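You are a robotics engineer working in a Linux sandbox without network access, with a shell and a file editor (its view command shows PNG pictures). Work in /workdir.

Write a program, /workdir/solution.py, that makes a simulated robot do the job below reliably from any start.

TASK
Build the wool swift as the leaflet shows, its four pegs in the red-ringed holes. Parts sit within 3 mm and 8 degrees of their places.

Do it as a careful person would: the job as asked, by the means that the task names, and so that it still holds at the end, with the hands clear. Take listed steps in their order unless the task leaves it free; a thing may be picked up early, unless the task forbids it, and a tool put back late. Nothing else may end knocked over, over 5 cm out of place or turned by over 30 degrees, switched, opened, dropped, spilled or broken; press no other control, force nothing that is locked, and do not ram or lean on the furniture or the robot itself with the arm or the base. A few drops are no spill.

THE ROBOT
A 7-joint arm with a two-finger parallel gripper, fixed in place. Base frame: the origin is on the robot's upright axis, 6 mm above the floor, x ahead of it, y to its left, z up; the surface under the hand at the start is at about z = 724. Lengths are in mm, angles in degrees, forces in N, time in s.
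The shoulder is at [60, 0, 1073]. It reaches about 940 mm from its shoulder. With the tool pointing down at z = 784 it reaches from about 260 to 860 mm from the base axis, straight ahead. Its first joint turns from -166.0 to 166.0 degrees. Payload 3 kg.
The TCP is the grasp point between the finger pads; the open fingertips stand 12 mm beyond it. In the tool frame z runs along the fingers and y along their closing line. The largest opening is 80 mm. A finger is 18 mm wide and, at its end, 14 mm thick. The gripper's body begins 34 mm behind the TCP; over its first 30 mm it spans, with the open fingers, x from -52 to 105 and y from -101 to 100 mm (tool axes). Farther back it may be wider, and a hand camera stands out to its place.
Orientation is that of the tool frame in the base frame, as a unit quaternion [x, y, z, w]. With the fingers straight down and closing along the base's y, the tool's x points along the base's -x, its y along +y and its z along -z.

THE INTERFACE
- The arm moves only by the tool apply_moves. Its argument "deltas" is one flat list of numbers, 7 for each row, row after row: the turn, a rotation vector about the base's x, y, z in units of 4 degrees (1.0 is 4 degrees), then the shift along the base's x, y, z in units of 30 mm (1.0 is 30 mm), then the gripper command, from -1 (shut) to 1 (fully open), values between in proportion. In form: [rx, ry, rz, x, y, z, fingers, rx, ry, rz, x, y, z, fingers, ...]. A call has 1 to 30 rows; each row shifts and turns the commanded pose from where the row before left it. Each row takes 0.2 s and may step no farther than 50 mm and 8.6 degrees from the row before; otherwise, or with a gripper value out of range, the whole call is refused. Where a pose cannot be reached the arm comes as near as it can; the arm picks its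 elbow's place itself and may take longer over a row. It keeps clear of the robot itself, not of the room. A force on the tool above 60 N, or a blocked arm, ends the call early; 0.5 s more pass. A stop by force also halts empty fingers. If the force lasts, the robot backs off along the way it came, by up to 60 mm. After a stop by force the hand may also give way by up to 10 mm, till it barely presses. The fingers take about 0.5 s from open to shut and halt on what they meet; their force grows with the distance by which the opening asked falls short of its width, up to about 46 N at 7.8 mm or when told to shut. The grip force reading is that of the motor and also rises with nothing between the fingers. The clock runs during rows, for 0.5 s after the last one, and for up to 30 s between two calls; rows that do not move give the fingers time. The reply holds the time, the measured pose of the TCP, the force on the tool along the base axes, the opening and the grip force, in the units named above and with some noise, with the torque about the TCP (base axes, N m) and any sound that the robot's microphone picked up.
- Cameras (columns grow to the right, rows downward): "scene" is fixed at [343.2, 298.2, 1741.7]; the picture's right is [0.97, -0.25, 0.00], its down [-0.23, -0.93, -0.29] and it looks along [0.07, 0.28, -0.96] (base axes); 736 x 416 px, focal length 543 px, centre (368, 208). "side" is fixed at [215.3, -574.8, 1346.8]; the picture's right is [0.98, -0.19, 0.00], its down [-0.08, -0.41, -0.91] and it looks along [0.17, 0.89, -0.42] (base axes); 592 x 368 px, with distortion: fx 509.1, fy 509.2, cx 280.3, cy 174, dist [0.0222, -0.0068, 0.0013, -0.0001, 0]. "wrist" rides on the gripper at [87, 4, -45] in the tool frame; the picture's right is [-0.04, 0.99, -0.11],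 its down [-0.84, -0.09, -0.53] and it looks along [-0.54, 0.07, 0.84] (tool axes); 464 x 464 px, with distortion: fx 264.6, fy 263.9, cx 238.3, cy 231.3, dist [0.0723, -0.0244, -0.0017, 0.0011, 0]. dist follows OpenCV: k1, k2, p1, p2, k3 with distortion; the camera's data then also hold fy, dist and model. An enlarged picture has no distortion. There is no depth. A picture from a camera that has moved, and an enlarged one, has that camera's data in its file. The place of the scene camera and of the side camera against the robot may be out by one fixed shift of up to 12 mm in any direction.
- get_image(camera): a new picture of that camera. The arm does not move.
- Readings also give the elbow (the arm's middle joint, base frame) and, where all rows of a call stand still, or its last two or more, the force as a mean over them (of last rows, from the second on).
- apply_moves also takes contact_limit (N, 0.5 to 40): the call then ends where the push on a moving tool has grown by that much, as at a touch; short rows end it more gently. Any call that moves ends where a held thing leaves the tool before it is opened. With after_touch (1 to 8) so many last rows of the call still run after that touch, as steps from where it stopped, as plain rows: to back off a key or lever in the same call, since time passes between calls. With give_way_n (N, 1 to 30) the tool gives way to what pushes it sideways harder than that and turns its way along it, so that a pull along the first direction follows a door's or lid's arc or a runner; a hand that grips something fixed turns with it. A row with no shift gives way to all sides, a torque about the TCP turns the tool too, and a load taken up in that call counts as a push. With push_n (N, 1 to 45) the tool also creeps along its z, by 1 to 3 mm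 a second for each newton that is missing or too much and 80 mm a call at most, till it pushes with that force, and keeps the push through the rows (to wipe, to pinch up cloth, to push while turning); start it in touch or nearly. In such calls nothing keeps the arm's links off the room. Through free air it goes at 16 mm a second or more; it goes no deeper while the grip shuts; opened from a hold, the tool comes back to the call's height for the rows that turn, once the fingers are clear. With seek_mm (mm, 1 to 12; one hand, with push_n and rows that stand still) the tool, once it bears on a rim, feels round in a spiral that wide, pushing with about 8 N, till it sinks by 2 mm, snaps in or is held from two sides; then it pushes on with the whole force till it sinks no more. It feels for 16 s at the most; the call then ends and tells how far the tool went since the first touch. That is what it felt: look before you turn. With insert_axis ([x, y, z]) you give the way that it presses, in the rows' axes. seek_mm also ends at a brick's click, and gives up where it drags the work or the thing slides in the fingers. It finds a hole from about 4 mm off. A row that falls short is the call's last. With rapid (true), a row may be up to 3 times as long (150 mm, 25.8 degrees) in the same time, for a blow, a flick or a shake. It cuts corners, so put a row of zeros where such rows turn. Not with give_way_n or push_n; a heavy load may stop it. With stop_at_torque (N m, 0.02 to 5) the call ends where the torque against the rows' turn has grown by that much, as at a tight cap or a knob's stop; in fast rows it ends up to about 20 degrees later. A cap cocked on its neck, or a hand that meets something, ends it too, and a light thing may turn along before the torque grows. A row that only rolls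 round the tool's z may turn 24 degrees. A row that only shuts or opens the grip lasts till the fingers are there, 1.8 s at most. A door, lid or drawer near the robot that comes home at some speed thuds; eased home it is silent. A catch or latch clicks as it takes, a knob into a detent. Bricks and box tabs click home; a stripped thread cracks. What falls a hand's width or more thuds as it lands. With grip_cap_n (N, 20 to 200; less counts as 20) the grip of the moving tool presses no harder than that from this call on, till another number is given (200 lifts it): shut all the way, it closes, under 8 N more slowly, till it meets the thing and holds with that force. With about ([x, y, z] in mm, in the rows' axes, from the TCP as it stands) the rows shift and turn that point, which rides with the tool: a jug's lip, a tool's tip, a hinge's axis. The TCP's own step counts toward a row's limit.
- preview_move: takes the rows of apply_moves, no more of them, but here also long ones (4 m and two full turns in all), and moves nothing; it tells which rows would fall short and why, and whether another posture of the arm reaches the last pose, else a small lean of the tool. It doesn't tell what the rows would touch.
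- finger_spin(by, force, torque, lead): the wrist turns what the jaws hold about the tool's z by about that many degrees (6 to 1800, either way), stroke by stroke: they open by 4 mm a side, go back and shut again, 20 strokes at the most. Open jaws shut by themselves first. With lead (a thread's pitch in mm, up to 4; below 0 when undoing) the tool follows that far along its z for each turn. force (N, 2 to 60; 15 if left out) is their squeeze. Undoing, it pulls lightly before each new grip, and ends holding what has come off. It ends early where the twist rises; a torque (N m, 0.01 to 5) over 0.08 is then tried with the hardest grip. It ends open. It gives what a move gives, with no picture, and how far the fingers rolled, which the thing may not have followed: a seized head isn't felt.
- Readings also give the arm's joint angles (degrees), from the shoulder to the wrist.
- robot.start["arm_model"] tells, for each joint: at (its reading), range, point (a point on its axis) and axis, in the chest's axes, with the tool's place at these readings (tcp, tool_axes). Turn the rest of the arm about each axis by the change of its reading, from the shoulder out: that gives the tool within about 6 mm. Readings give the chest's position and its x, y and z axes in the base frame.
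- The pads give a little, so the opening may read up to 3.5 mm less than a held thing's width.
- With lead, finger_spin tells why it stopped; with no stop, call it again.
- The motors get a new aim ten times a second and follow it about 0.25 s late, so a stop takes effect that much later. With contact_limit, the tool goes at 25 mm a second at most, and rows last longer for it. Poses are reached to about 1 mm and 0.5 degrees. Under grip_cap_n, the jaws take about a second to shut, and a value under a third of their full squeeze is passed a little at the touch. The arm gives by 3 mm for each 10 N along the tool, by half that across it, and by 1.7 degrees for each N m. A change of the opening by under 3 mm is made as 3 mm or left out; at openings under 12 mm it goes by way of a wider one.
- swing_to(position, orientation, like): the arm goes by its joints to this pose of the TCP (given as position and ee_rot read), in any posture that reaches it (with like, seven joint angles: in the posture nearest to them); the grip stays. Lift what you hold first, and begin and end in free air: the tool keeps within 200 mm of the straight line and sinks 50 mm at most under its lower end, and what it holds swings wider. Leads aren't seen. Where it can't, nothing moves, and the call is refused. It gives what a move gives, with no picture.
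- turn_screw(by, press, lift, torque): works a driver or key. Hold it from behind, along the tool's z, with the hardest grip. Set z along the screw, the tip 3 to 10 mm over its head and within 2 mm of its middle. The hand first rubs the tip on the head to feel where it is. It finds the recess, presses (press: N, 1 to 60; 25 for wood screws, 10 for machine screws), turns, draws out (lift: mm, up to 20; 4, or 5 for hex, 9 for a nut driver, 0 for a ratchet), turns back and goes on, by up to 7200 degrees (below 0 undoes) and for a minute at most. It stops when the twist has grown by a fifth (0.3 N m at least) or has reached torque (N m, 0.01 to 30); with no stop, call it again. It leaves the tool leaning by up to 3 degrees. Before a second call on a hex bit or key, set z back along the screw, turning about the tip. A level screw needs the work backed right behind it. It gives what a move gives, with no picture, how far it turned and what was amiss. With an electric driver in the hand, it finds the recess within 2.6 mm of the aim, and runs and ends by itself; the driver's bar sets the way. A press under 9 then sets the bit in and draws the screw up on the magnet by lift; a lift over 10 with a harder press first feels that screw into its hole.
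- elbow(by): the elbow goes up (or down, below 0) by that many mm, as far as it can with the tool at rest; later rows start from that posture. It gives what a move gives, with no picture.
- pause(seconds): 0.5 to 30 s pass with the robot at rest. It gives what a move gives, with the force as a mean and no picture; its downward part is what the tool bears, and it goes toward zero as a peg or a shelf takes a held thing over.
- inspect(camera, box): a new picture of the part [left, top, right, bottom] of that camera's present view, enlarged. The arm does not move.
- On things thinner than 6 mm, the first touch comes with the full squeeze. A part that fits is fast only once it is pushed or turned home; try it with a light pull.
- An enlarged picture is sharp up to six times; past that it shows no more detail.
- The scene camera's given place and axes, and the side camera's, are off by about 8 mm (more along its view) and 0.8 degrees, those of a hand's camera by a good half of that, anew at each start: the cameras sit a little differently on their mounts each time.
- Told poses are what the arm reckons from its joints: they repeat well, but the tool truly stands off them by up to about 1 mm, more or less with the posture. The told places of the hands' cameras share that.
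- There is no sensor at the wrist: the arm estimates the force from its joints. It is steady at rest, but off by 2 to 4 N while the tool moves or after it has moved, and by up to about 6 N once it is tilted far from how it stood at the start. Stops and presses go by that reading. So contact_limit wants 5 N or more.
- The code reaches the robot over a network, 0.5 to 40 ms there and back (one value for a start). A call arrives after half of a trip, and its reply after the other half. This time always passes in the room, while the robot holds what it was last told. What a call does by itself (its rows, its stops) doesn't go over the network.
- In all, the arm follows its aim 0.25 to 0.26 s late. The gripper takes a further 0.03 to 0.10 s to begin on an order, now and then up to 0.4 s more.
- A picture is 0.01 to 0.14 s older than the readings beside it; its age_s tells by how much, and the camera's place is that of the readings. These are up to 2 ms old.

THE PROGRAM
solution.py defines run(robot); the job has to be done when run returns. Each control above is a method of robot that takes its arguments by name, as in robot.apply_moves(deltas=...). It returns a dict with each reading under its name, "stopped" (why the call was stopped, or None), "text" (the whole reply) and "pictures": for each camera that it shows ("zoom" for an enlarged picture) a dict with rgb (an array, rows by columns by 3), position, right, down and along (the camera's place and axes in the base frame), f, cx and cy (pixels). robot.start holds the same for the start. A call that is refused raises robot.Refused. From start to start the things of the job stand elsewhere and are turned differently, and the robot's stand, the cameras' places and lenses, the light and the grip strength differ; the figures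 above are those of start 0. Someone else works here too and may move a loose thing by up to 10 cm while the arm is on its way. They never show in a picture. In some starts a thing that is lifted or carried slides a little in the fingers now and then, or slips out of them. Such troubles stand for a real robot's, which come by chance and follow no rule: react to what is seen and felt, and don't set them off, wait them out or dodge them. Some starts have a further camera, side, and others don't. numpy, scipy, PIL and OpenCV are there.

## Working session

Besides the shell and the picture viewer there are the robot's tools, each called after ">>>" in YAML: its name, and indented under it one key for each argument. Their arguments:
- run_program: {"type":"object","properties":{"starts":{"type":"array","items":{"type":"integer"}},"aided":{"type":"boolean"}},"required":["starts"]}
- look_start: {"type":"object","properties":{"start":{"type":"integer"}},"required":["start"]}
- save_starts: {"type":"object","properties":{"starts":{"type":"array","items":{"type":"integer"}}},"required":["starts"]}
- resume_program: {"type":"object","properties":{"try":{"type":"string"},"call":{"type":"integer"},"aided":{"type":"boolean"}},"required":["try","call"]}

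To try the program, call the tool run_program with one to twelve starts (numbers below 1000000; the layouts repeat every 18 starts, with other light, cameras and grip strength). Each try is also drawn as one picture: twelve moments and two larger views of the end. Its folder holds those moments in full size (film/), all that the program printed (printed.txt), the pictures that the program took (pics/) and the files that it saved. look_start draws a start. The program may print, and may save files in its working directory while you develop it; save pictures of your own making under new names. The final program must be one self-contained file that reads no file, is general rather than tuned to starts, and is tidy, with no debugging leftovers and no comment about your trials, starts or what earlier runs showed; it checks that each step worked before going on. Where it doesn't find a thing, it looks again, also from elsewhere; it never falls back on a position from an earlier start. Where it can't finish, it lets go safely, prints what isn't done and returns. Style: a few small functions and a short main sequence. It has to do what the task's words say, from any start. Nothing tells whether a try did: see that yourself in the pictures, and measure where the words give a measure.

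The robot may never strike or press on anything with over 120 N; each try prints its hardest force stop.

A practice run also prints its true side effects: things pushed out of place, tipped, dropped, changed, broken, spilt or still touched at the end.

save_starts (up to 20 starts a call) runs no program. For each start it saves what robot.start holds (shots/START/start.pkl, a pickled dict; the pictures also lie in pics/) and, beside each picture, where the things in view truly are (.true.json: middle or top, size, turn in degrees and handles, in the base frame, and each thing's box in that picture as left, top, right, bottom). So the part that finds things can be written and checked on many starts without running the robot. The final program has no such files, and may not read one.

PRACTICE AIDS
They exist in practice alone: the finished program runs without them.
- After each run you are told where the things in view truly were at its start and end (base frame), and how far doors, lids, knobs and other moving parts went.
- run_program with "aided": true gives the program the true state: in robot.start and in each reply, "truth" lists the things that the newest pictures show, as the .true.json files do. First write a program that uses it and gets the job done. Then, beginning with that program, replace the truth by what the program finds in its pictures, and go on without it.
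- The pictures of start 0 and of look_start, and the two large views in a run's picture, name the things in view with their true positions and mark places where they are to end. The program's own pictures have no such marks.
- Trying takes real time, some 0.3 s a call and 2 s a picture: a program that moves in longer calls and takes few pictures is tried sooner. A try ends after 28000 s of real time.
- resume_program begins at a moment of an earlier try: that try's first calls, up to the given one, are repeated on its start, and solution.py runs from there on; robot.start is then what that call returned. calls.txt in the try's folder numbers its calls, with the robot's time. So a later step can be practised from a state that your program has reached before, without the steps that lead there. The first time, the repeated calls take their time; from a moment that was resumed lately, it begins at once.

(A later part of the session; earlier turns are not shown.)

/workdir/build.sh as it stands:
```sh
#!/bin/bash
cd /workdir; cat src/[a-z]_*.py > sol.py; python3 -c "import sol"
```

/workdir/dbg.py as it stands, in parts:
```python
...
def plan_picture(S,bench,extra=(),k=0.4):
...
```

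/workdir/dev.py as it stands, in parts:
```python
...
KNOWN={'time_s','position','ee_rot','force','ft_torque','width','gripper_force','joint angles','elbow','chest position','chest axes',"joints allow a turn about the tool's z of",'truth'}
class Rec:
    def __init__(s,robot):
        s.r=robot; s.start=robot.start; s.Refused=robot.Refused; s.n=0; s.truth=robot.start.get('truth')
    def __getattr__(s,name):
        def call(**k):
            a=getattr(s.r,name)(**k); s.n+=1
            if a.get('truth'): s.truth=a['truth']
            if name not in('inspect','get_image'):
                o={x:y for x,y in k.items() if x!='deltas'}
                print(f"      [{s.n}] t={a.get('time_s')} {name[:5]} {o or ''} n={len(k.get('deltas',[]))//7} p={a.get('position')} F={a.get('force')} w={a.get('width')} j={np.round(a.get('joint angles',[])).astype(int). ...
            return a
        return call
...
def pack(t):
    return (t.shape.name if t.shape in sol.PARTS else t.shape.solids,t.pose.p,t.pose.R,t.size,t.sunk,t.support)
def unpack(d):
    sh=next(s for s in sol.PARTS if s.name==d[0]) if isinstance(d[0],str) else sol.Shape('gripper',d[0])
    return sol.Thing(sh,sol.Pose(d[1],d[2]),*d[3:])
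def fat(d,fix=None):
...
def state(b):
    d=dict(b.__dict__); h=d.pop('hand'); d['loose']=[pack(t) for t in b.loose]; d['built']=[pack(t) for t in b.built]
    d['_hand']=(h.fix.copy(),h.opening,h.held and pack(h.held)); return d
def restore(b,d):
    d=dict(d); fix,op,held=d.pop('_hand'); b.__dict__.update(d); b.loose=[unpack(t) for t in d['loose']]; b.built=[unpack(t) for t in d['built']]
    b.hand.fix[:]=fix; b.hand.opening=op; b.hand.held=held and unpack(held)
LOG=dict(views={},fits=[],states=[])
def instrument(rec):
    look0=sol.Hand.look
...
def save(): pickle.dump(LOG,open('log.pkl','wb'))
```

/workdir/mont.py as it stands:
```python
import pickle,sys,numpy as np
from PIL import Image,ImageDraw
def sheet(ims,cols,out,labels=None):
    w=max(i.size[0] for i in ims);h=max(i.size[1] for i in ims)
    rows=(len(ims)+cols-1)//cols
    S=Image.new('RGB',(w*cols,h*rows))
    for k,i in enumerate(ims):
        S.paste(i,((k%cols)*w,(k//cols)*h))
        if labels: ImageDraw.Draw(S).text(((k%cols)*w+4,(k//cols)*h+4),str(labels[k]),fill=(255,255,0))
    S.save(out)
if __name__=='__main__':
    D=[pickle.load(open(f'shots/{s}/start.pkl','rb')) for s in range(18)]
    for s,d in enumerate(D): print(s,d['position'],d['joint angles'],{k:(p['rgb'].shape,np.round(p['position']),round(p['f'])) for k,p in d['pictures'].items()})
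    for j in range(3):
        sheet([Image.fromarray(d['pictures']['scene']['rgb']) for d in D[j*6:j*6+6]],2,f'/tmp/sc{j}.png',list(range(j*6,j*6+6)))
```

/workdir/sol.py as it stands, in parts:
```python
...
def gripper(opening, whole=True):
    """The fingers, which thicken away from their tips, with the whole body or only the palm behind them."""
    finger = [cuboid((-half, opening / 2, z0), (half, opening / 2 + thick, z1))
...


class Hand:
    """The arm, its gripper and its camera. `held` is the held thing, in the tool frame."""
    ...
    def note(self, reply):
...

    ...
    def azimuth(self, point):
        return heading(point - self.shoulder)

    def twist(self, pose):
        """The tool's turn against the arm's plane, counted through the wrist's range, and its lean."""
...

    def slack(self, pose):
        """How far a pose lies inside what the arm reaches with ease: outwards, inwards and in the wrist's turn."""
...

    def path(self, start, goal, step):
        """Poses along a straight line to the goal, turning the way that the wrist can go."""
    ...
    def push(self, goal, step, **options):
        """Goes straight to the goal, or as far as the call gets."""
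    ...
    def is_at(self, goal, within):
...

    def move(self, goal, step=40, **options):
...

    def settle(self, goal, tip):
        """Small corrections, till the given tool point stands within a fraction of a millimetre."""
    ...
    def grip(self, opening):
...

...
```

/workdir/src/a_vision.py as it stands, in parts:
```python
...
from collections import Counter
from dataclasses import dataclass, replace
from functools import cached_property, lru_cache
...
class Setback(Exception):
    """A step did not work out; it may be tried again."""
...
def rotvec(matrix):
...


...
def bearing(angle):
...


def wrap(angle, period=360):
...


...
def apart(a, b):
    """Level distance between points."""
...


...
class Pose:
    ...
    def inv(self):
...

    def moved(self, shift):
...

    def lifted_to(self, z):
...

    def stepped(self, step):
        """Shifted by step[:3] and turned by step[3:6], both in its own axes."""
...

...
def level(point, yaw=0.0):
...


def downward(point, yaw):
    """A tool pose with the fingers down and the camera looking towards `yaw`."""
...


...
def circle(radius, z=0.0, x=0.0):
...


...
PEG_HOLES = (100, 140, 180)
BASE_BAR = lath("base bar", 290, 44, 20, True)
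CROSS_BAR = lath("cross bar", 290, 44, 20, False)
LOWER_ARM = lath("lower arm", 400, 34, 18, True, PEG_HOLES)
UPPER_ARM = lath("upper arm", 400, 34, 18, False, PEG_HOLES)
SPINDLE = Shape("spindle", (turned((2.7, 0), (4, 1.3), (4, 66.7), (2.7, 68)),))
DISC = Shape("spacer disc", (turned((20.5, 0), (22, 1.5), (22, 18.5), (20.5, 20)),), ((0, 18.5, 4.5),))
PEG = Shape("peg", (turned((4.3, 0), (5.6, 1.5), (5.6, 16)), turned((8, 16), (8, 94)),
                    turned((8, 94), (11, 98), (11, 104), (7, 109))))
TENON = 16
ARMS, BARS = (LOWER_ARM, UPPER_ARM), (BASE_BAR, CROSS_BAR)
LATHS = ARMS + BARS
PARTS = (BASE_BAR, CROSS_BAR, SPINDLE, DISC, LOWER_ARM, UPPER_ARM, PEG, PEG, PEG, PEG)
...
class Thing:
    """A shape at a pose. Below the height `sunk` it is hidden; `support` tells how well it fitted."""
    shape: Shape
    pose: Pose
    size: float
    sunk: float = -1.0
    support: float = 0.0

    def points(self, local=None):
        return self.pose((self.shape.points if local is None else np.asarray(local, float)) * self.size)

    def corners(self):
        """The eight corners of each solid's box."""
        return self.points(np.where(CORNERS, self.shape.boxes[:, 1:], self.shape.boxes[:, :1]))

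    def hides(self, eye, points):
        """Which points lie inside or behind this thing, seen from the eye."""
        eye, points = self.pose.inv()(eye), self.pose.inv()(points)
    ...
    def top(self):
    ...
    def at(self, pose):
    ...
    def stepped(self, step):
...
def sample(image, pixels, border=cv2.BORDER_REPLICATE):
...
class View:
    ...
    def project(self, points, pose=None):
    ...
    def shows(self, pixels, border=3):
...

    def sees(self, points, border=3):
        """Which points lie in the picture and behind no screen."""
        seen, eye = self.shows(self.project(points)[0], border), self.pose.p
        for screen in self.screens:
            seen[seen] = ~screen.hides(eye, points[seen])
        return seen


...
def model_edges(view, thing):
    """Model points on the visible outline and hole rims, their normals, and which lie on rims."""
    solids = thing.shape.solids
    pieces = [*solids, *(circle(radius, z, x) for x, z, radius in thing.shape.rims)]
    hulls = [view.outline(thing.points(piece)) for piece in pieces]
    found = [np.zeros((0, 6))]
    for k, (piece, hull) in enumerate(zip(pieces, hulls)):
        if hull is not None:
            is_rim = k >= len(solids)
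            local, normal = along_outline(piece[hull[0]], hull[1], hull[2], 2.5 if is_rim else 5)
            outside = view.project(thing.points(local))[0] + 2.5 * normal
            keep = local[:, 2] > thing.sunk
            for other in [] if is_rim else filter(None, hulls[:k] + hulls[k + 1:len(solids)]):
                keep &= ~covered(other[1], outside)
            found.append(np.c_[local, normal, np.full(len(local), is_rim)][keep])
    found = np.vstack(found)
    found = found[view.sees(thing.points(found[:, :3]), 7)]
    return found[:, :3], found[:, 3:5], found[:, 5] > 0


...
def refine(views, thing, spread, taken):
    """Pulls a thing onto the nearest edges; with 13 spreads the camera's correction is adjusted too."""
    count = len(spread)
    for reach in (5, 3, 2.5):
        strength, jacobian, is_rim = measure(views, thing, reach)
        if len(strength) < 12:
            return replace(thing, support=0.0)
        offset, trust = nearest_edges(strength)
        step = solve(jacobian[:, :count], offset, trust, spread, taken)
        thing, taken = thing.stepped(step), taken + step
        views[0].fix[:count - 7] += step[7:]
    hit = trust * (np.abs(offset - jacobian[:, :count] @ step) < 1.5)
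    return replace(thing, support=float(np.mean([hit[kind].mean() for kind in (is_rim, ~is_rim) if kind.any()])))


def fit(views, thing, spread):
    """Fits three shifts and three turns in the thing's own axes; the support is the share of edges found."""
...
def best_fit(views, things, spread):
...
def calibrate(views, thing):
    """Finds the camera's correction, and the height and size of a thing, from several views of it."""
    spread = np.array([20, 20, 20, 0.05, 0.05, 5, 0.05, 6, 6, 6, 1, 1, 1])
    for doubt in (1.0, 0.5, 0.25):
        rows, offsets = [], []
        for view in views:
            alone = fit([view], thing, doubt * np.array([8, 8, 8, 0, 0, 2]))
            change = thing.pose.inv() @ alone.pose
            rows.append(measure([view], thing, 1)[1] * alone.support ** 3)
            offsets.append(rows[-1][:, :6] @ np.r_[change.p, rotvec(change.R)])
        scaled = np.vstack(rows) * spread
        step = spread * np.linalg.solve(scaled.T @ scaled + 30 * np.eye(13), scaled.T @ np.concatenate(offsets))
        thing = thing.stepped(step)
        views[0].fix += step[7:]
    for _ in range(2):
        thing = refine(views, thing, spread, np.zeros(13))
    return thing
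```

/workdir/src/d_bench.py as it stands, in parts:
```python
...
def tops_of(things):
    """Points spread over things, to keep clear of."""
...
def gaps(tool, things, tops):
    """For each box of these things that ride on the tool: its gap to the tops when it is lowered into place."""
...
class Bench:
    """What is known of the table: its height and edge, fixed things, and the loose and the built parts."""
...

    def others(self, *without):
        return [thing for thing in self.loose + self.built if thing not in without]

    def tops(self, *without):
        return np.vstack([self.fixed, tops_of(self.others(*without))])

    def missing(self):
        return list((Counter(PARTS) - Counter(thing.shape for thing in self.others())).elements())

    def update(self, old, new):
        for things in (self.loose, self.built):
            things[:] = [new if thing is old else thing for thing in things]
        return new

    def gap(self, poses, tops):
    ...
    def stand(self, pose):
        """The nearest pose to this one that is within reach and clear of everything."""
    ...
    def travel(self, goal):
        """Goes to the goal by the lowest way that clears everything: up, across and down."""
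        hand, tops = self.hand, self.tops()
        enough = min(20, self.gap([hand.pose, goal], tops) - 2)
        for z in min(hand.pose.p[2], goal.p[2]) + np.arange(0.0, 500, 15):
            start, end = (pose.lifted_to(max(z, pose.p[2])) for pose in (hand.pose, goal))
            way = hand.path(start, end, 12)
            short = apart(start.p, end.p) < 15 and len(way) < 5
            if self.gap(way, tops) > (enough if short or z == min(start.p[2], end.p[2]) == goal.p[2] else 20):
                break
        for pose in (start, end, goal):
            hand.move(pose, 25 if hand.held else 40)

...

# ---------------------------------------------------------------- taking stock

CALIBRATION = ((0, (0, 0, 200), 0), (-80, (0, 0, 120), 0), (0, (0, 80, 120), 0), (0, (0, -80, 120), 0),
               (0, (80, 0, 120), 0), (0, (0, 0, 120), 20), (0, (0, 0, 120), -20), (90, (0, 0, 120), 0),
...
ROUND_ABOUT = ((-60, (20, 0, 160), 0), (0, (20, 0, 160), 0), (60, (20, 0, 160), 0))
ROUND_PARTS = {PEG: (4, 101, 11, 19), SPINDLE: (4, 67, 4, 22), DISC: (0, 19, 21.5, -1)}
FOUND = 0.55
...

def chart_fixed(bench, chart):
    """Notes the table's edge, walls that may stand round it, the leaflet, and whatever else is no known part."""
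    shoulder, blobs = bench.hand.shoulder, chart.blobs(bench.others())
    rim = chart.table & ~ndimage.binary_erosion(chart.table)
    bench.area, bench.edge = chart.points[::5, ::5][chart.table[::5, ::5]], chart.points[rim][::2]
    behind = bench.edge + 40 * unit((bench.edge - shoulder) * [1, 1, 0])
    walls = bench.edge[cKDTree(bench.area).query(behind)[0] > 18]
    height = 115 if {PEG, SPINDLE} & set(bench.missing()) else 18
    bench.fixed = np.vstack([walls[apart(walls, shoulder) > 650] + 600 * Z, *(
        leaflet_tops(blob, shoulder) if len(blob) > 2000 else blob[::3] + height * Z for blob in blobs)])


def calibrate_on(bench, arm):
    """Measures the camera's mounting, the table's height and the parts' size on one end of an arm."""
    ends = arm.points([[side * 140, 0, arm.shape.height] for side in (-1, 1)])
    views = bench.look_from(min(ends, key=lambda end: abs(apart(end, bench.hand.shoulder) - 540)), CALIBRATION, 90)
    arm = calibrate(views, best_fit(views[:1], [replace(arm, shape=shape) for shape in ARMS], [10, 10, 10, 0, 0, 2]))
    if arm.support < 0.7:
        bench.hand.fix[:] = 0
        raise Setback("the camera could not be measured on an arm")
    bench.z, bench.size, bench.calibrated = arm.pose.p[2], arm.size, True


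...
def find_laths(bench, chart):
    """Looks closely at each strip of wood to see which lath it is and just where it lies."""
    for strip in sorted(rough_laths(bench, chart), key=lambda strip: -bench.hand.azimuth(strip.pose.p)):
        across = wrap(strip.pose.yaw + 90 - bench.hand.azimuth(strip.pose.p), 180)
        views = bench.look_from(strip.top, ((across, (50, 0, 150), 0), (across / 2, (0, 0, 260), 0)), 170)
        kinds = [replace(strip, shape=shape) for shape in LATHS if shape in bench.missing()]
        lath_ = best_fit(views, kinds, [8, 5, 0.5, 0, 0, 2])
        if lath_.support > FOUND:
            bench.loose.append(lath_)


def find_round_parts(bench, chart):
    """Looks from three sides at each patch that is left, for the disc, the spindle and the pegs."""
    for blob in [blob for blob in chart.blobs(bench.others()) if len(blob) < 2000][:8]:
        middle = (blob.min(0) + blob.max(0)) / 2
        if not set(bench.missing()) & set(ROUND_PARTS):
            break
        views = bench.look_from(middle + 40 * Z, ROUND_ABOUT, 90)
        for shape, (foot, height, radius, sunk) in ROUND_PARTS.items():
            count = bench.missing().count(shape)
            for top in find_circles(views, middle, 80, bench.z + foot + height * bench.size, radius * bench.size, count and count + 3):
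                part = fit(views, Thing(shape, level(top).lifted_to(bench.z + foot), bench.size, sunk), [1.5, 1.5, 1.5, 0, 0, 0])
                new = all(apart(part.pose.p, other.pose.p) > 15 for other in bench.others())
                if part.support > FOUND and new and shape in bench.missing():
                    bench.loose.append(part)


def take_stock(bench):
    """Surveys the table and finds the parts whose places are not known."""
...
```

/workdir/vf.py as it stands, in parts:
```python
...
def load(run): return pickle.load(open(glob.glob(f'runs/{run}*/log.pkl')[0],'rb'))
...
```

View /tmp/p.png

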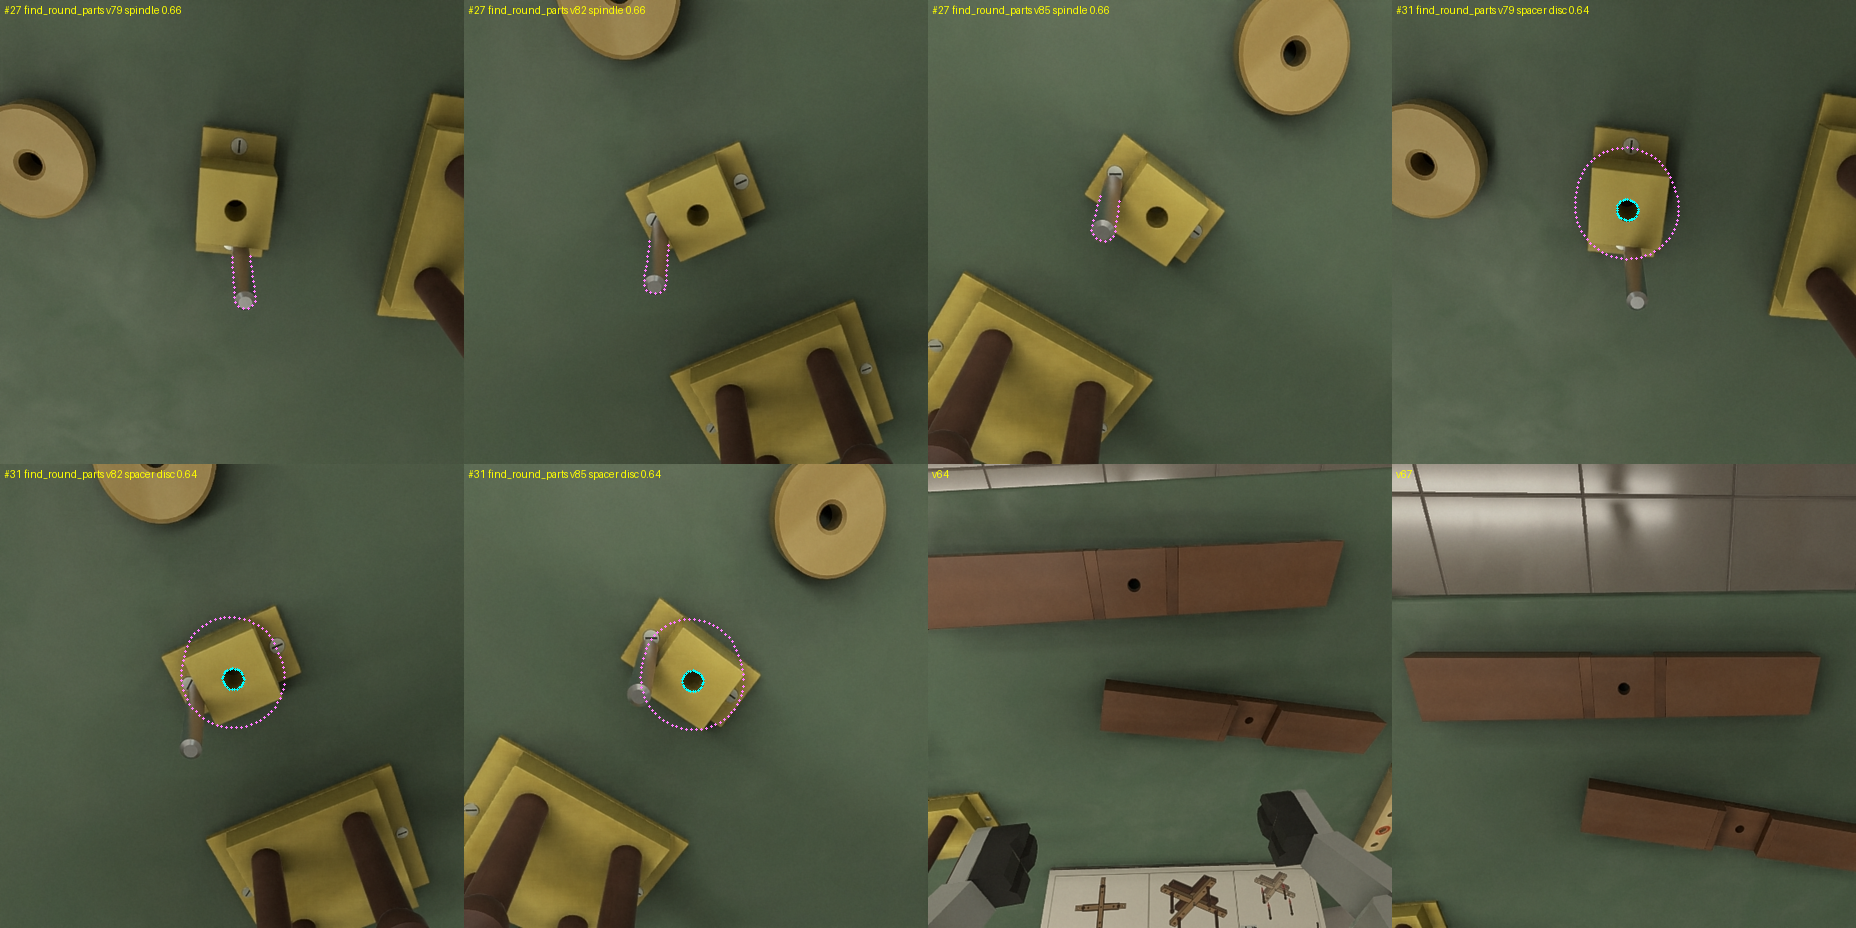

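```bash
cd /workdir && python3 - <<'EOF'
p='src/a_vision.py'; s=open(p).read()
s=s.replace("from dataclasses import dataclass, replace","from dataclasses import dataclass, field, replace")
s=s.replace('''    support: float = 0.0

    def points''','''    support: float = 0.0
    tag: object = field(default_factory=object)

    def points''')
s=s.replace('''    def sees(self, points, border=3):
        """Which points lie in the picture and behind no screen."""
        seen, eye = self.shows(self.project(points)[0], border), self.pose.p
        for screen in self.screens:
            seen[seen] = ~screen.hides(eye, points[seen])
''','''    def sees(self, points, border=3, own=None):
        """Which points lie in the picture and behind no screen but the one with their own tag."""
        seen, eye = self.shows(self.project(points)[0], border), self.pose.p
        for screen in self.screens:
            if screen.tag is not own:
                seen[seen] = ~screen.hides(eye, points[seen])
''')
s=s.replace("view.sees(thing.points(found[:, :3]), 7)","view.sees(thing.points(found[:, :3]), 7, thing.tag)")
s=s.replace('''    return replace(thing, support=float(np.mean([hit[kind].mean() for kind in (is_rim, ~is_rim) if kind.any()])))''',
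'''    shares = [hit[kind].mean() for kind in (is_rim, ~is_rim) if kind.sum() > 5]
    return replace(thing, support=float(np.mean([*shares, min(shares), min(shares)])))''')
open(p,'w').write(s)

p='src/d_bench.py'; s=open(p).read()
s=s.replace('''    def others(self, *without):
        return [thing for thing in self.loose + self.built if thing not in without]

    def tops(self, *without):
        return np.vstack([self.fixed, tops_of(self.others(*without))])
''','''    def parts(self):
        return self.loose + self.built

    def tops(self, things=None):
        return np.vstack([self.fixed, tops_of(self.parts() if things is None else things)])
''')
s=s.replace("self.others()","self.parts()").replace("bench.others()","bench.parts()")
s=s.replace('''        return list((Counter(PARTS) - Counter(thing.shape for thing in self.parts())).elements())''','''        known = [thing.shape for thing in (*self.parts(), self.hand.held) if thing]
        return list((Counter(PARTS) - Counter(known)).elements())''')
s=s.replace('''    def update(self, old, new):
        for things in (self.loose, self.built):
            things[:] = [new if thing is old else thing for thing in things]
        return new
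''','''    def update(self, new):
        for things in (self.loose, self.built):
            things[:] = [new if thing.tag is new.tag else thing for thing in things]
        return new

    def forget(self, old):
        self.loose = [thing for thing in self.loose if thing.tag is not old.tag]
''')
a=s.index("        enough = min(20"); b=s.index("# ---------------------------------------------------------------- taking stock")
s=s[:a]+'''        start, end = hand.pose, goal
        if apart(start.p, end.p) > 12 or np.linalg.norm(rotvec(end.R @ start.R.T)) > 6:
            for z in min(start.p[2], end.p[2]) + np.arange(0.0, 500, 10):
                start, end = (pose.lifted_to(max(z, pose.p[2])) for pose in (hand.pose, goal))
                if self.gap(hand.path(start, end, 12), tops) > 14:
                    break
        for pose in (start, end):
            if not hand.is_at(pose, 3) and abs(pose.p[2] - goal.p[2]) + apart(pose.p, goal.p) > 3:
                hand.move(pose, 25 if hand.held else 40)
        hand.move(goal, 25 if hand.held else 40)

    def look(self, points, margin=15):
        return self.hand.look(points, margin, self.parts())

    def look_from(self, point, stands):
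        """Pictures of a point's surroundings, each by (turn, its place in the tool frame, lean, half width)."""
        views = []
        for spin, place, lean, half in stands:
            pose = downward(point, self.hand.azimuth(point) + spin).stepped([0, 0, 0, 0, lean, 0])
            self.travel(self.stand(pose.stepped([*-np.array(place), 0, 0, 0])))
            views.append(self.hand.look(point, half))
        return views


'''+s[b:]
a=s.index("CALIBRATION ="); b=s.index("ROUND_PARTS =")
s=s[:a]+'''CALIBRATION = ((0, (0, 0, 200), 0, 130), (-80, (0, 0, 120), 0, 90), (0, (0, 80, 120), 0, 90), (0, (0, -80, 120), 0, 90),
               (0, (80, 0, 120), 0, 90), (0, (0, 0, 120), 20, 90), (0, (0, 0, 120), -20, 90), (90, (0, 0, 120), 0, 90),
               (90, (40, 0, 60), 0, 70), (170, (0, 0, 120), 0, 90), (170, (60, 0, 120), 0, 90))
ROUND_ABOUT = tuple((spin, (20, 0, 160), 0, 90) for spin in (-60, 0, 60))
'''+s[b:]
s=s.replace("CALIBRATION, 90)","CALIBRATION)").replace("ROUND_ABOUT, 90)","ROUND_ABOUT)")
s=s.replace("((across, (50, 0, 150), 0), (across / 2, (0, 0, 260), 0)), 170)","((across, (0, 0, 260), 0, 190), (across, (20, 0, 130), 0, 60)))")
s=s.replace("chart.points[rim][::2]","chart.points[rim]").replace("walls[apart(walls, shoulder) > 650] + 600","walls[apart(walls, shoulder) > 650][::3] + 600")
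open(p,'w').write(s)
EOF
cat > src/e_plan.py <<'EOF'


# ---------------------------------------------------------------- planning

IMPOSSIBLE = 100
GRIP_DEPTH = {DISC: -1, SPINDLE: 9, PEG: 8}


def holds(thing):
    """The ways to hold a part, as tool poses in its own frame, each with a price."""
    if thing.shape in LATHS:
        return [(downward([offset, 0, 15 + lean / 15], 0).stepped([0, 0, 0, 0, lean, 0]), (offset - 42) / 100 + lean / 60)
                for offset in (42, 56, 70) for lean in (0, 15)]
    return [(downward([0, 0, thing.shape.height * thing.size - GRIP_DEPTH[thing.shape]], 0), 0)]


def opening_for(thing):
    return round(thing.shape.width * thing.size + 13)


def worry(margins):
    return np.sum(np.exp(-np.clip(margins, -20, None) / 6) + IMPOSSIBLE * (margins < 1))


def easiest(hand, thing, hold, hand_tops, thing_tops=None):
    """The easiest tool pose that holds the thing this way, by its symmetry, and the worry that it gives."""
    options, fingers = [], gripper(opening_for(thing))
    for spin in np.arange(0.0, 360, 180 if thing.shape in LATHS else 15):
        tool = thing.pose @ level([0, 0, 0], spin) @ hold
        margins = [hand.slack(tool) + 5, gaps(tool, [Thing(fingers, tool, 1.0)], hand_tops)]
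        if thing_tops is not None and thing.shape in LATHS:
            margins.append(gaps(tool, [thing], thing_tops))
        options.append((worry(np.concatenate(margins)) + abs(hand.twist(tool)[0] - 20) / 2000, tool))
    return min(options, key=lambda option: option[0])


def plan_step(bench, loose, built, goal):
    """The worry, the loose part and the grasp with which a part gets to its goal most easily."""
    options, all_tops = [], bench.tops(loose + built)
    for thing in [thing for thing in loose if thing.shape is goal.shape]:
        rest = [other for other in loose if other is not thing]
        tops, loose_tops = bench.tops(rest + built), bench.tops(rest)
        for hold, price in holds(thing):
            taking, tool = easiest(bench.hand, thing, hold, tops)
            options.append((price + taking + easiest(bench.hand, goal, hold, tops, loose_tops)[0], thing, tool))
    return min(options, key=lambda option: option[0])


def swift_at(site, size):
    """All parts in their places, in the order of the leaflet."""
    places = [(0, 0, 0), (0, 0, 90), (0, 0, 0), (0, 20, 0), (0, 40, 0), (0, 40, 90)]
    places += [(PEG_HOLES[1], 58 - TENON, yaw) for yaw in (0, 180, 90, 270)]
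    return [Thing(shape, site @ level([0, 0, z * size], yaw) @ level([out * size, 0, 0]), size)
            for shape, (out, z, yaw) in zip(PARTS, places)]


def site_worry(bench, site, limit):
    """Goes through the whole job in thought; gives up once the worry passes the limit."""
    loose, built, total = list(bench.loose), [], 0.0
    for goal in swift_at(site, bench.size):
        if goal.shape is BASE_BAR and any(thing.pose is site for thing in loose):
            cost, thing = 0, next(thing for thing in loose if thing.pose is site)
        else:
            cost, thing, _ = plan_step(bench, loose, built, goal)
        if goal.shape in BARS:
            cost += worry(cKDTree(bench.edge[:, :2]).query(goal.points()[:, :2])[0].min(keepdims=True))
        loose.remove(thing)
        built.append(goal)
        total += cost
        if total > limit:
            break
    return total


def roomy_sites(bench, count):
    """Places and turns on the table where the bars and arms have most room, well spread out."""
    area = bench.area[np.abs(apart(bench.area, bench.hand.shoulder) - 570) < 130]
    points, yaws = np.repeat(area, 18, 0), np.tile(np.arange(0.0, 180, 10), len(area))
    room = np.full(len(points), 60.0)
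    for k, (half, yaw, above) in enumerate(((135, 0, 0), (135, 90, 0), (195, 0, 32), (195, 90, 32))):
        gone = (BASE_BAR,) if k == 0 else (*BARS, SPINDLE) if above else BARS
        tops = np.vstack([bench.tops([thing for thing in bench.loose if thing.shape not in gone]), bench.edge])
        line = points[:, None] + np.linspace(-half, half, 13)[:, None] * bearing(yaws + yaw)[:, None]
        room = np.minimum(room, cKDTree(tops[tops[:, 2] > bench.z + above - 1, :2]).query(line[..., :2])[0].min(1) - 22)
    room -= np.abs(apart(points, bench.hand.shoulder) - 560) / 10
    sites = []
    for _ in range(count):
        best = room.argmax()
        sites.append(level(points[best], yaws[best]).lifted_to(bench.z))
        room[(apart(points, points[best]) < 35) & (np.abs(wrap(yaws - yaws[best], 180)) < 25)] = -np.inf
    return sites


def choose_site(bench):
    """Where to build: on the base bar as it lies if there is room round it, or else in the easiest place."""
    site = next(thing.pose for thing in bench.loose if thing.shape is BASE_BAR)
    least = site_worry(bench, site, np.inf) - 0.5
    for other in roomy_sites(bench, 40):
        cost = site_worry(bench, other, least)
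        if cost < least:
            site, least = other, cost
    return site
EOF
cat > src/f_work.py <<'EOF'


# ---------------------------------------------------------------- taking and fitting parts

ENTRY = {BASE_BAR: 2, CROSS_BAR: 20, SPINDLE: 20, DISC: 48, LOWER_ARM: 28, UPPER_ARM: 28, PEG: TENON}


def sight(bench, thing, tool):
    """Looks at a loose part from above its grasp and notes just where it is."""
    bench.hand.grip(80)
    bench.travel(bench.stand(tool.moved((110 if thing.shape in LATHS else 60) * Z)))
    view = bench.look(thing.points(), 25)
    seen = fit([view], thing, [3, 3, 0.2, 0, 0, 1 if thing.shape in LATHS else 0])
    if seen.support < FOUND * 0.8:
        bench.forget(thing)
        raise Setback(f"the {thing.shape.name} is not where it was")
    return bench.update(seen)


def regard_held(hand):
    """Sees how the part lies in the fingers."""
    thing = hand.held.at(hand.pose @ hand.held.pose)
    near = thing.points()[apart(thing.points(), hand.pose(35 * X)) < 70]
    view = hand.look(near, 15)
    thing = view.screens[1]
    seen = fit([view], thing, [2, 0.5, 2, 0.5, 2, 0.5 if thing.shape in LATHS else 0])
    if seen.support < FOUND * 0.8:
        raise Setback(f"the {thing.shape.name} cannot be made out in the fingers")
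    hand.held = seen.at(view.screens[0].pose.inv() @ seen.pose)


def take(bench, goal):
    """Picks up the part that is to go to the goal."""
    hand = bench.hand
    _, thing, tool = plan_step(bench, bench.loose, bench.built, goal)
    thing = sight(bench, thing, tool)
    cost, thing, tool = plan_step(bench, bench.loose, bench.built, goal)
    hand.grip(opening_for(thing))
    bench.travel(tool.lifted_to(thing.top[2] + 18))
    bench.forget(thing)
    hand.move(tool, 4, contact_limit=10)
    hand.grip(0)
    if abs(hand.width + 1.5 - thing.shape.width * thing.size) > 4:
        hand.grip(opening_for(thing))
        hand.move(tool.moved(40 * Z), 10)
        raise Setback(f"the fingers missed the {thing.shape.name}")
    pose = thing.pose if thing.shape in LATHS else level(thing.pose.p, hand.pose.yaw + 180)
    inside = hand.pose.inv() @ pose
    hand.held = replace(thing, pose=inside.moved(-inside.p[1] * Y), sunk=-1.0)
    hand.move(tool.moved(35 * Z), 6, contact_limit=20)
    regard_held(hand)


def ringed_hole(views, arm, side):
    """The middle of the red-ringed hole at one end of an arm, as a distance along it."""
    def redness(at):
        ring = arm.points(circle(9, arm.shape.height, side * at))
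        return -np.mean(np.concatenate([sample(view.green, view.project(ring[None])[0])[0][view.sees(ring, 3, arm.tag)]
                                        for view in views]))
    return side * max(PEG_HOLES, key=redness)


def refit(bench, views, thing):
    spread = [3, 3, 0.3, 1, 1, 0] if thing.shape is SPINDLE else [3, 3, 0.3, 0.3, 0.3, 2]
    seen = fit(views, thing, spread)
    if seen.support < FOUND * 0.8:
        raise Setback(f"the {thing.shape.name} is not where it was put")
    return bench.update(seen)


def seat(bench, goal, views):
    """The goal as the pictures of the built parts show it."""
    count, size = len(bench.built), bench.size
    if goal.shape is PEG:
        arm = refit(bench, views, bench.built[4 + (count - 6) // 2])
        side = np.sign(arm.pose.inv()(goal.pose.p)[0])
        return goal.at(arm.pose @ level([ringed_hole(views, arm, side) * size, 0, (18 - TENON) * size]))
    under = refit(bench, views, bench.built[{CROSS_BAR: 0, UPPER_ARM: 4}.get(goal.shape, 1)])
    middle = refit(bench, views, bench.built[2]).top if count > 2 else under.pose.p
    return goal.at(level(middle, under.pose.yaw + 90).lifted_to(goal.pose.p[2]))


def aim(bench, goal):
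    """The tool pose that puts the held part at the goal."""
    return easiest(bench.hand, goal, bench.hand.held.pose.inv(), bench.tops(), bench.tops(bench.loose))[1]


def fit_in(bench, goal):
    """Looks at the held part's seat from both sides, lowers the part into it and lets go."""
    hand, entry = bench.hand, ENTRY[goal.shape] * bench.size
    tool = aim(bench, goal)
    if bench.built:
        views = []
        for side in (-1, 1):
            bench.travel(bench.stand(tool.moved((entry + 25) * Z).stepped([-20, side * 55, 0, 0, 0, 0])))
            views.append(bench.look(goal.pose(entry * Z / 2), 55))
        goal = seat(bench, goal, views)
    bench.travel(bench.stand(aim(bench, goal).moved((entry + 20) * Z)))
    regard_held(hand)
    tool = aim(bench, goal)
    hand.settle(tool.moved((entry + 4) * Z), hand.held.pose.p)
    hand.push(hand.pose.lifted_to(tool.p[2] - (0 if goal.shape is PEG else 2)), 2, contact_limit=7)
    placed = hand.held.at(hand.pose @ hand.held.pose)
    if placed.pose.p[2] > goal.pose.p[2] + 2.5:
        hand.move(hand.pose.lifted_to(tool.p[2] + entry + 15), 5)
        raise Setback(f"the {goal.shape.name} did not go in")
    hand.held = None
    hand.grip(opening_for(placed))
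    bench.built.append(placed.at(level(placed.pose.p, placed.pose.yaw).lifted_to(goal.pose.p[2])))
    hand.move(hand.pose.moved(30 * Z), 6)
    hand.grip(80)
    views = []
    for side in (-1, 1):
        bench.travel(bench.stand(tool.moved(80 * Z).stepped([0, side * 50, 0, 0, 0, 0])))
        views.append(bench.look(placed.top, 80))
    fit(views, bench.built[-1], [2, 2, 2, 2, 2, 2 if placed.shape in LATHS else 0])


def add_part(bench):
    """Does the next step of the leaflet."""
    if bench.missing():
        take_stock(bench)
    if bench.missing():
        raise Setback("not found: " + ", ".join(shape.name for shape in bench.missing()))
    site = bench.built[0].pose if bench.built else choose_site(bench)
    goal = swift_at(level(site.p, site.yaw).lifted_to(bench.z), bench.size)[len(bench.built)]
    in_place = [thing for thing in bench.loose if thing.pose is site]
    if in_place:
        bench.forget(in_place[0])
        bench.built = in_place
        return
    if not bench.hand.held:
        take(bench, goal)
    fit_in(bench, goal)
EOF
./build.sh
python3 - <<'EOF'
p='/workdir/dev.py'; s=open(p).read()
s=s.replace("t.size,t.sunk,t.support)","t.size,t.sunk,t.support,id(t.tag))").replace("LOG=dict","TAGS={}\nLOG=dict")
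s=s.replace("    return (t.shape.name if","    KEEP.append(t.tag)\n    return (t.shape.name if").replace("class Rec:","KEEP=[]\nclass Rec:")
s=s.replace("sol.Pose(d[1],d[2]),*d[3:])","sol.Pose(d[1],d[2]),*d[3:6],TAGS.setdefault(d[6],object()) if len(d)>6 else object())")
s+='''
def drive(robot,resume=None,steps=10,tries=3):
    rec=Rec(robot); instrument(rec)
    if resume:
        import glob
        L=pickle.load(open(glob.glob(f'/workdir/runs/{resume[0]}*/log.pkl')[0],'rb')); rec.n=resume[1]
        rec.start={**L['start'],**{k:v for k,v in robot.start.items() if k!='pictures'}}
    LOG['start']={k:v for k,v in rec.start.items() if k!='truth'} if not resume else L['start']
    if resume:
        now=rec.start; rec.start=L['start']; hand=sol.Hand(rec); hand.note(now)
    else: hand=sol.Hand(rec)
    b=sol.Bench(hand)
    if resume: restore(b,dict(L['states'])[resume[1]])
    cs=sol.choose_site
    def choose_site(bench):
        LOG['states'].append((rec.n,state(b))); t0=time.time(); r=cs(bench); print('SITE',r.p,r.yaw,sol.site_worry(bench,r,np.inf),time.time()-t0)
        plan_picture(sol,b,sol.swift_at(r,b.size)).save('plan.png'); return r
    sol.choose_site=choose_site
    while len(b.built)<steps and tries:
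        print(f'== call {rec.n}: step {len(b.built)} {sol.PARTS[len(b.built)].name}'); LOG['states'].append((rec.n,state(b)))
        try: sol.add_part(b)
        except sol.Setback as e: print('SETBACK',e); tries-=1
        except Exception: traceback.print_exc(file=sys.stdout); break
        if rec.truth: print('   truth',[(t['name'][6:],t['centre'],t['yaw'],t['tilt']) for t in rec.truth])
    LOG['states'].append((rec.n,state(b))); save(); print('END built',len(b.built),'cpu',time.process_time())
'''
open(p,'w').write(s)
EOF
cat > solution.py <<'EOF'
import sys; sys.path.insert(0,'/workdir')
from dev import *
def run(robot): drive(robot)
EOF
```

```text
(no output)
```

>>> run_program:
  starts: [0]
  aided: true

```text
start 0: the program ran to its end; ended at 78 s after 60 calls; force stops 0; side effects: none; picture: runs/010_start0/film.png
truly, at the start (base frame, mm): swift base bar middle [377.0, 530.0, 734.0], turned 121.0 degrees; swift cross bar middle [354.0, 363.0, 734.0], turned 135.0 degrees; steel spindle middle [632.0, 271.0, 762.0], turned -40.0 degrees; swift spacer disc middle [553.0, 228.0, 734.0], turned -149.0 degrees; swift arm middle [284.0, 745.0, 733.0], turned 49.0 degrees; swift arm middle [188.0, 817.0, 733.0], turned 56.0 degrees; swift peg middle [663.0, 369.0, 782.0], turned -44.0 degrees; swift peg middle [700.0, 333.0, 782.0], turned -44.0 degrees; swift peg middle [700.0, 408.0, 782.0], turned -44.0 degrees; swift peg middle [737.0, 372.0, 782.0], turned -44.0 degrees
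truly, at the end (base frame, mm): swift base bar middle [377.0, 530.0, 734.0], turned 121.0 degrees; swift cross bar middle [354.0, 363.0, 734.0], turned 135.0 degrees; steel spindle middle [632.0, 271.0, 762.0], turned -40.0 degrees; swift spacer disc middle [553.0, 228.0, 734.0], turned -149.0 degrees; swift arm middle [284.0, 745.0, 733.0], turned 49.0 degrees; swift arm middle [188.0, 817.0, 733.0], turned 56.0 degrees; swift peg middle [663.0, 369.0, 782.0], turned -44.0 degrees; swift peg middle [700.0, 333.0, 782.0], turned -44.0 degrees; swift peg middle [700.0, 408.0, 782.0], turned -44.0 degrees; swift peg middle [737.0, 372.0, 782.0], turned -44.0 degrees
. 0. 0.]
   fit#25 find_round_parts [50, 52, 54] spacer disc p=[713.94 388.09 720.62] yaw=0.0 tilt=0.0 sup=0.07 d=[-1.36  0.09 -1.51] [0. 0. 0.]
   fit#26 find_round_parts [50, 52, 54] spacer disc p=[687.28 352.11 723.88] yaw=0.0 tilt=0.0 sup=0.16 d=[2.78 1.21 1.75] [0. 0. 0.]
      [55] t=72.5 apply  n=18 p=[630.1, 268.5, 930.2] F=[-0.2, 0.8, 0.4] w=80.0 j=[25, 23, 0, 108, 0, 48, 59]  
      [57] t=75.0 apply  n=10 p=[632.1, 289.3, 929.2] F=[-0.1, 0.6, 1.5] w=80.0 j=[18, 25, 10, 106, -6, 50, 4]  
      [59] t=77.6 apply  n=10 p=[615.3, 300.1, 931.0] F=[-0.3, 1.5, 0.7] w=80.0 j=[10, 25, 20, 108, -11, 49, -51]  
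   fit#27 find_round_parts [56, 58, 60] spindle p=[632.32 271.06 724.02] yaw=0.0 tilt=0.0 sup=0.63 d=[ 0.32  0.36 -2.11] [0. 0. 0.]
   fit#28 find_round_parts [56, 58, 60] spindle p=[603.27 276.84 723.06] yaw=0.0 tilt=0.0 sup=0.28 d=[ 0.67  0.54 -3.07] [0. 0. 0.]
   fit#29 find_round_parts [56, 58, 60] spindle p=[603.95 289.07 724.72] yaw=0.0 tilt=0.0 sup=0.32 d=[ 0.65  0.17 -1.41] [0. 0. 0.]
   fit#30 find_round_parts [56, 58, 60] spindle p=[613.3  267.65 726.89] yaw=0.0 tilt=0.0 sup=0.34 d=[-0.5  -0.95  0.76] [0. 0. 0.]
   fit#31 find_round_parts [56, 58, 60] spacer disc p=[614.9  281.97 728.54] yaw=0.0 tilt=0.0 sup=0.47 d=[-1.    2.87  6.41] [0. 0. 0.]
   fit#32 find_round_parts [56, 58, 60] spacer disc p=[552.95 227.9  722.05] yaw=0.0 tilt=0.0 sup=0.94 d=[-1.35 -0.8  -0.08] [0. 0. 0.]
   fit#33 find_round_parts [56, 58, 60] spacer disc p=[601.82 293.51 721.83] yaw=0.0 tilt=0.0 sup=0.18 d=[ 0.62 -0.99 -0.3 ] [0. 0. 0.]
   fit#34 find_round_parts [56, 58, 60] spacer disc p=[583.23 262.36 722.86] yaw=0.0 tilt=0.0 sup=0.07 d=[-1.17  0.76  0.73] [0. 0. 0.]
SITE [377.31 529.64 721.87] 121.44820328315285 2.4911243873383886 12.666549921035767
Traceback (most recent call last):
  File "/workdir/dev.py", line 80, in drive
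    try: sol.add_part(b)
         ~~~~~~~~~~~~^^^
  File "/workdir/sol.py", line 1059, in add_part
    site = bench.built[0].pose if bench.built else choose_site(bench)
                                                   ~~~~~~~~~~~^^^^^^^
  File "/workdir/dev.py", line 76, in choose_site
    plan_picture(sol,b,sol.swift_at(r,b.size)).save('plan.png'); return r
    ~~~~~~~~~~~~^^^^^^^^^^^^^^^^^^^^^^^^^^^^^^
  File "/workdir/dbg.py", line 16, in plan_picture
    for ts,c in ((bench.others(),(120,70,0)),(extra,(255,0,255))):
                  ^^^^^^^^^^^^
AttributeError: 'Bench' object has no attribute 'others'
END built 0 cpu 22.351027567
```

```bash
cd /workdir && sed -i 's/bench.others()/bench.parts()/' dbg.py && python3 - <<'EOF'
p='src/d_bench.py'; s=open(p).read()
a=s.index("CALIBRATION ="); b=s.index("ROUND_PARTS =")
s=s[:a]+'''CALIBRATION = ((0, (0, 0, 200), 130), (-80, (0, 0, 120), 90), (0, (0, 80, 120), 90), (0, (0, -80, 120), 90),
               (0, (80, 0, 120), 90), (90, (0, 0, 120), 90), (90, (40, 0, 60), 70), (170, (0, 0, 120), 90),
               (170, (60, 0, 120), 90))
ROUND_ABOUT = tuple((spin, (20, 0, 160), 90) for spin in (-60, 0, 60))
'''+s[b:]
s=s.replace("((across, (0, 0, 260), 0, 190), (across, (20, 0, 130), 0, 60))","((across, (0, 0, 260), 190), (across, (20, 0, 130), 60))")
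s=s.replace("each by (turn, its place in the tool frame, lean, half width)","each by (turn, its place in the tool frame, half width)")
s=s.replace('''        for spin, place, lean, half in stands:
            pose = downward(point, self.hand.azimuth(point) + spin).stepped([0, 0, 0, 0, lean, 0])
''','''        for spin, place, half in stands:
            pose = downward(point, self.hand.azimuth(point) + spin)
''')
s=s.replace('''def calibrate_on(bench, arm):
    """Measures the camera's mounting, the table's height and the parts' size on one end of an arm."""
''','''def feel_table(bench):
    """Finds the table's height by touching a bare spot with the fingertips."""
    hand = bench.hand
    spots = bench.area[np.abs(apart(bench.area, hand.shoulder) - 580) < 80]
    room = cKDTree(np.vstack([bench.tops(), bench.edge, bench.edge - 60 * Z])[:, :2]).query(spots[:, :2])[0]
    tools = [downward(spot, hand.azimuth(spot)).lifted_to(bench.z + 12) for spot in spots[room > min(45, room.max() - 5)]]
    tool = max(tools, key=lambda tool: min(bench.gap([tool], bench.tops()), 25) - apart(tool.p, hand.pose.p) / 100)
    bench.travel(tool.moved(120 * Z))
    hand.grip(20)
    hand.move(tool.moved(26 * Z))
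    for reach, step in ((52, 2.5), (8, 0.6)):
        hand.push(hand.pose.moved(-reach * Z), step, contact_limit=6)
        if not hand.stopped:
            raise Setback("the table was not felt")
        bench.z = hand.pose.p[2] - 12
        hand.move(hand.pose.moved(4 * Z))
    hand.move(tool.moved(60 * Z))
    hand.grip(80)


def calibrate_on(bench, arm):
    """Measures the camera's mounting and the parts' size on one end of an arm."""
''')
s=s.replace('''    arm = calibrate(views, best_fit(views[:1], [replace(arm, shape=shape) for shape in ARMS], [10, 10, 10, 0, 0, 2]))
''','''    arm = best_fit(views[:1], [replace(arm, shape=shape) for shape in ARMS], [10, 10, 10, 0, 0, 2])
    arm = calibrate(views, arm.at(arm.pose.lifted_to(bench.z)))
''')
s=s.replace("bench.z, bench.size, bench.calibrated = arm.pose.p[2], arm.size, True","bench.size, bench.calibrated = arm.size, True")
s=s.replace("            chart_fixed(bench, chart)\n            calibrate_on","            chart_fixed(bench, chart)\n            feel_table(bench)\n            calibrate_on")
open(p,'w').write(s)
p='src/a_vision.py'; s=open(p).read()
s=s.replace("spread = np.array([20, 20, 20, 0.05, 0.05, 5, 0.05, 6, 6, 6, 1, 1, 1])","spread = np.array([20, 20, 0, 0, 0, 5, 0.05, 6, 6, 6, 1, 1, 1])")
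s=s.replace("Finds the camera's correction, and the height and size of a thing, from several views of it.","Finds the camera's correction, and the size of a thing at a known height, from several views of it.")
open(p,'w').write(s)
EOF
./build.sh
```

```text
(no output)
```

>>> run_program:
  starts: [0]
  aided: true

```text
start 0: the program ran to its end; ended at 191 s after 137 calls; force stops 0; side effects: ys spindle is still touched; picture: runs/011_start0/film.png
truly, at the start (base frame, mm): swift base bar middle [377.0, 530.0, 734.0], turned 121.0 degrees; swift cross bar middle [354.0, 363.0, 734.0], turned 135.0 degrees; steel spindle middle [632.0, 271.0, 762.0], turned -40.0 degrees; swift spacer disc middle [553.0, 228.0, 734.0], turned -149.0 degrees; swift arm middle [284.0, 745.0, 733.0], turned 49.0 degrees; swift arm middle [188.0, 817.0, 733.0], turned 56.0 degrees; swift peg middle [663.0, 369.0, 782.0], turned -44.0 degrees; swift peg middle [700.0, 333.0, 782.0], turned -44.0 degrees; swift peg middle [700.0, 408.0, 782.0], turned -44.0 degrees; swift peg middle [737.0, 372.0, 782.0], turned -44.0 degrees
truly, at the end (base frame, mm): swift base bar middle [377.0, 531.0, 734.0], turned 121.0 degrees; swift cross bar middle [378.0, 532.0, 734.0], turned 31.0 degrees; steel spindle middle [378.0, 532.0, 791.0], turned -3.0 degrees; swift spacer disc middle [553.0, 228.0, 734.0], turned -149.0 degrees; swift arm middle [284.0, 745.0, 733.0], turned 49.0 degrees; swift arm middle [188.0, 817.0, 733.0], turned 56.0 degrees; swift peg middle [663.0, 369.0, 782.0], turned -44.0 degrees; swift peg middle [700.0, 333.0, 782.0], turned -44.0 degrees; swift peg middle [700.0, 408.0, 782.0], turned -44.0 degrees; swift peg middle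 [737.0, 372.0, 782.0], turned -44.0 degrees; wool swift leaflet middle [693.0, 746.0, 856.0], turned -56.0 degrees
0, 0), ('wift leaflet', [693.0, 746.0, 856.0], -56.0, 0)]
== call 123: step 2 spindle
      [124] t=176.3 apply  n=4 p=[436.9, 539.3, 823.5] F=[0.1, 0.0, -0.6] w=7.8 j=[42, 40, 14, 100, -14, 44, -13]  
      [126] t=178.1 apply  n=6 p=[329.6, 566.8, 824.5] F=[-0.2, 0.1, 0.8] w=7.8 j=[50, 36, 16, 108, -15, 40, -2]  
   fit#46 refit [125, 127] cross bar p=[377.11 530.85 723.63] yaw=31.3 tilt=0.2 sup=0.99 d=[-0.15  0.19  0.26] [ 0.1  -0.01  0.  ]
      [128] t=179.6 apply  n=4 p=[377.8, 535.1, 819.2] F=[-0.1, 0.2, -0.3] w=7.8 j=[45, 35, 15, 109, -15, 38, -7]  
   fit#47 regard_held [129] spindle p=[376.89 531.01 763.68] yaw=76.2 tilt=0.4 sup=0.96 d=[-0.25  0.    0.22] [-0.  -0.2 -0. ]
      [130] t=180.8 apply  n=3 p=[377.5, 535.7, 803.3] F=[0.3, 1.4, 0.1] w=7.8 j=[45, 37, 14, 108, -15, 38, -7]  
      [131] t=181.7 apply  n=2 p=[378.6, 535.6, 803.3] F=[0.1, 1.3, -0.1] w=7.8 j=[45, 37, 14, 108, -15, 38, -7]  
      [132] t=182.6 apply  n=2 p=[378.6, 535.6, 803.3] F=[-0.1, 1.1, -0.4] w=7.8 j=[45, 37, 14, 108, -15, 38, -7]  
      [133] t=183.5 apply  n=2 p=[377.4, 534.8, 802.0] F=[0.2, 1.6, 0.2] w=7.8 j=[45, 37, 14, 109, -15, 38, -7]  
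      [134] t=184.4 apply  n=2 p=[377.6, 535.7, 803.2] F=[1.2, 1.4, 0.0] w=7.8 j=[45, 37, 14, 108, -15, 38, -7]  
      [135] t=185.4 apply  n=2 p=[378.4, 535.3, 803.0] F=[0.3, 0.9, 0.5] w=7.8 j=[45, 37, 14, 108, -15, 38, -7]  
      [136] t=188.5 apply {'contact_limit': 7} n=14 p=[378.6, 535.5, 783.9] F=[0.2, 1.4, 1.0] w=7.8 j=[46, 40, 14, 108, -16, 36, -6] STOP stopped in row 13: the force on the tool changed by as much as was asked; the commanded pose now lies on the row's line, as far along as the tool got ["stopped in row 13: the force on the tool changed by as much as was asked; the commanded pose now lies on the row's line, as far along as the tool got"]
      [137] t=190.6 apply  n=8 p=[378.2, 534.9, 813.7] F=[0.1, 0.4, -1.4] w=7.8 j=[45, 36, 15, 109, -15, 39, -7]  
SETBACK the spindle did not go in
   truth [('base bar', [377.0, 531.0, 734.0], 121.0, 0), ('cross bar', [378.0, 532.0, 734.0], 31.0, 0), ('spindle', [378.0, 532.0, 791.0], -3.0, 3), ('spacer disc', [553.0, 228.0, 734.0], -149.0, 0), ('arm', [284.0, 745.0, 733.0], 49.0, 0), ('arm', [188.0, 817.0, 733.0], 56.0, 180), ('peg', [663.0, 369.0, 782.0], -44.0, 0), ('peg', [700.0, 333.0, 782.0], -44.0, 0), ('peg', [700.0, 408.0, 782.0], -44.0, 0), ('peg', [737.0, 372.0, 782.0], -44.0, 0), ('wift leaflet', [693.0, 746.0, 856.0], -56.0, 0)]
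END built 2 cpu 23.64667267
```

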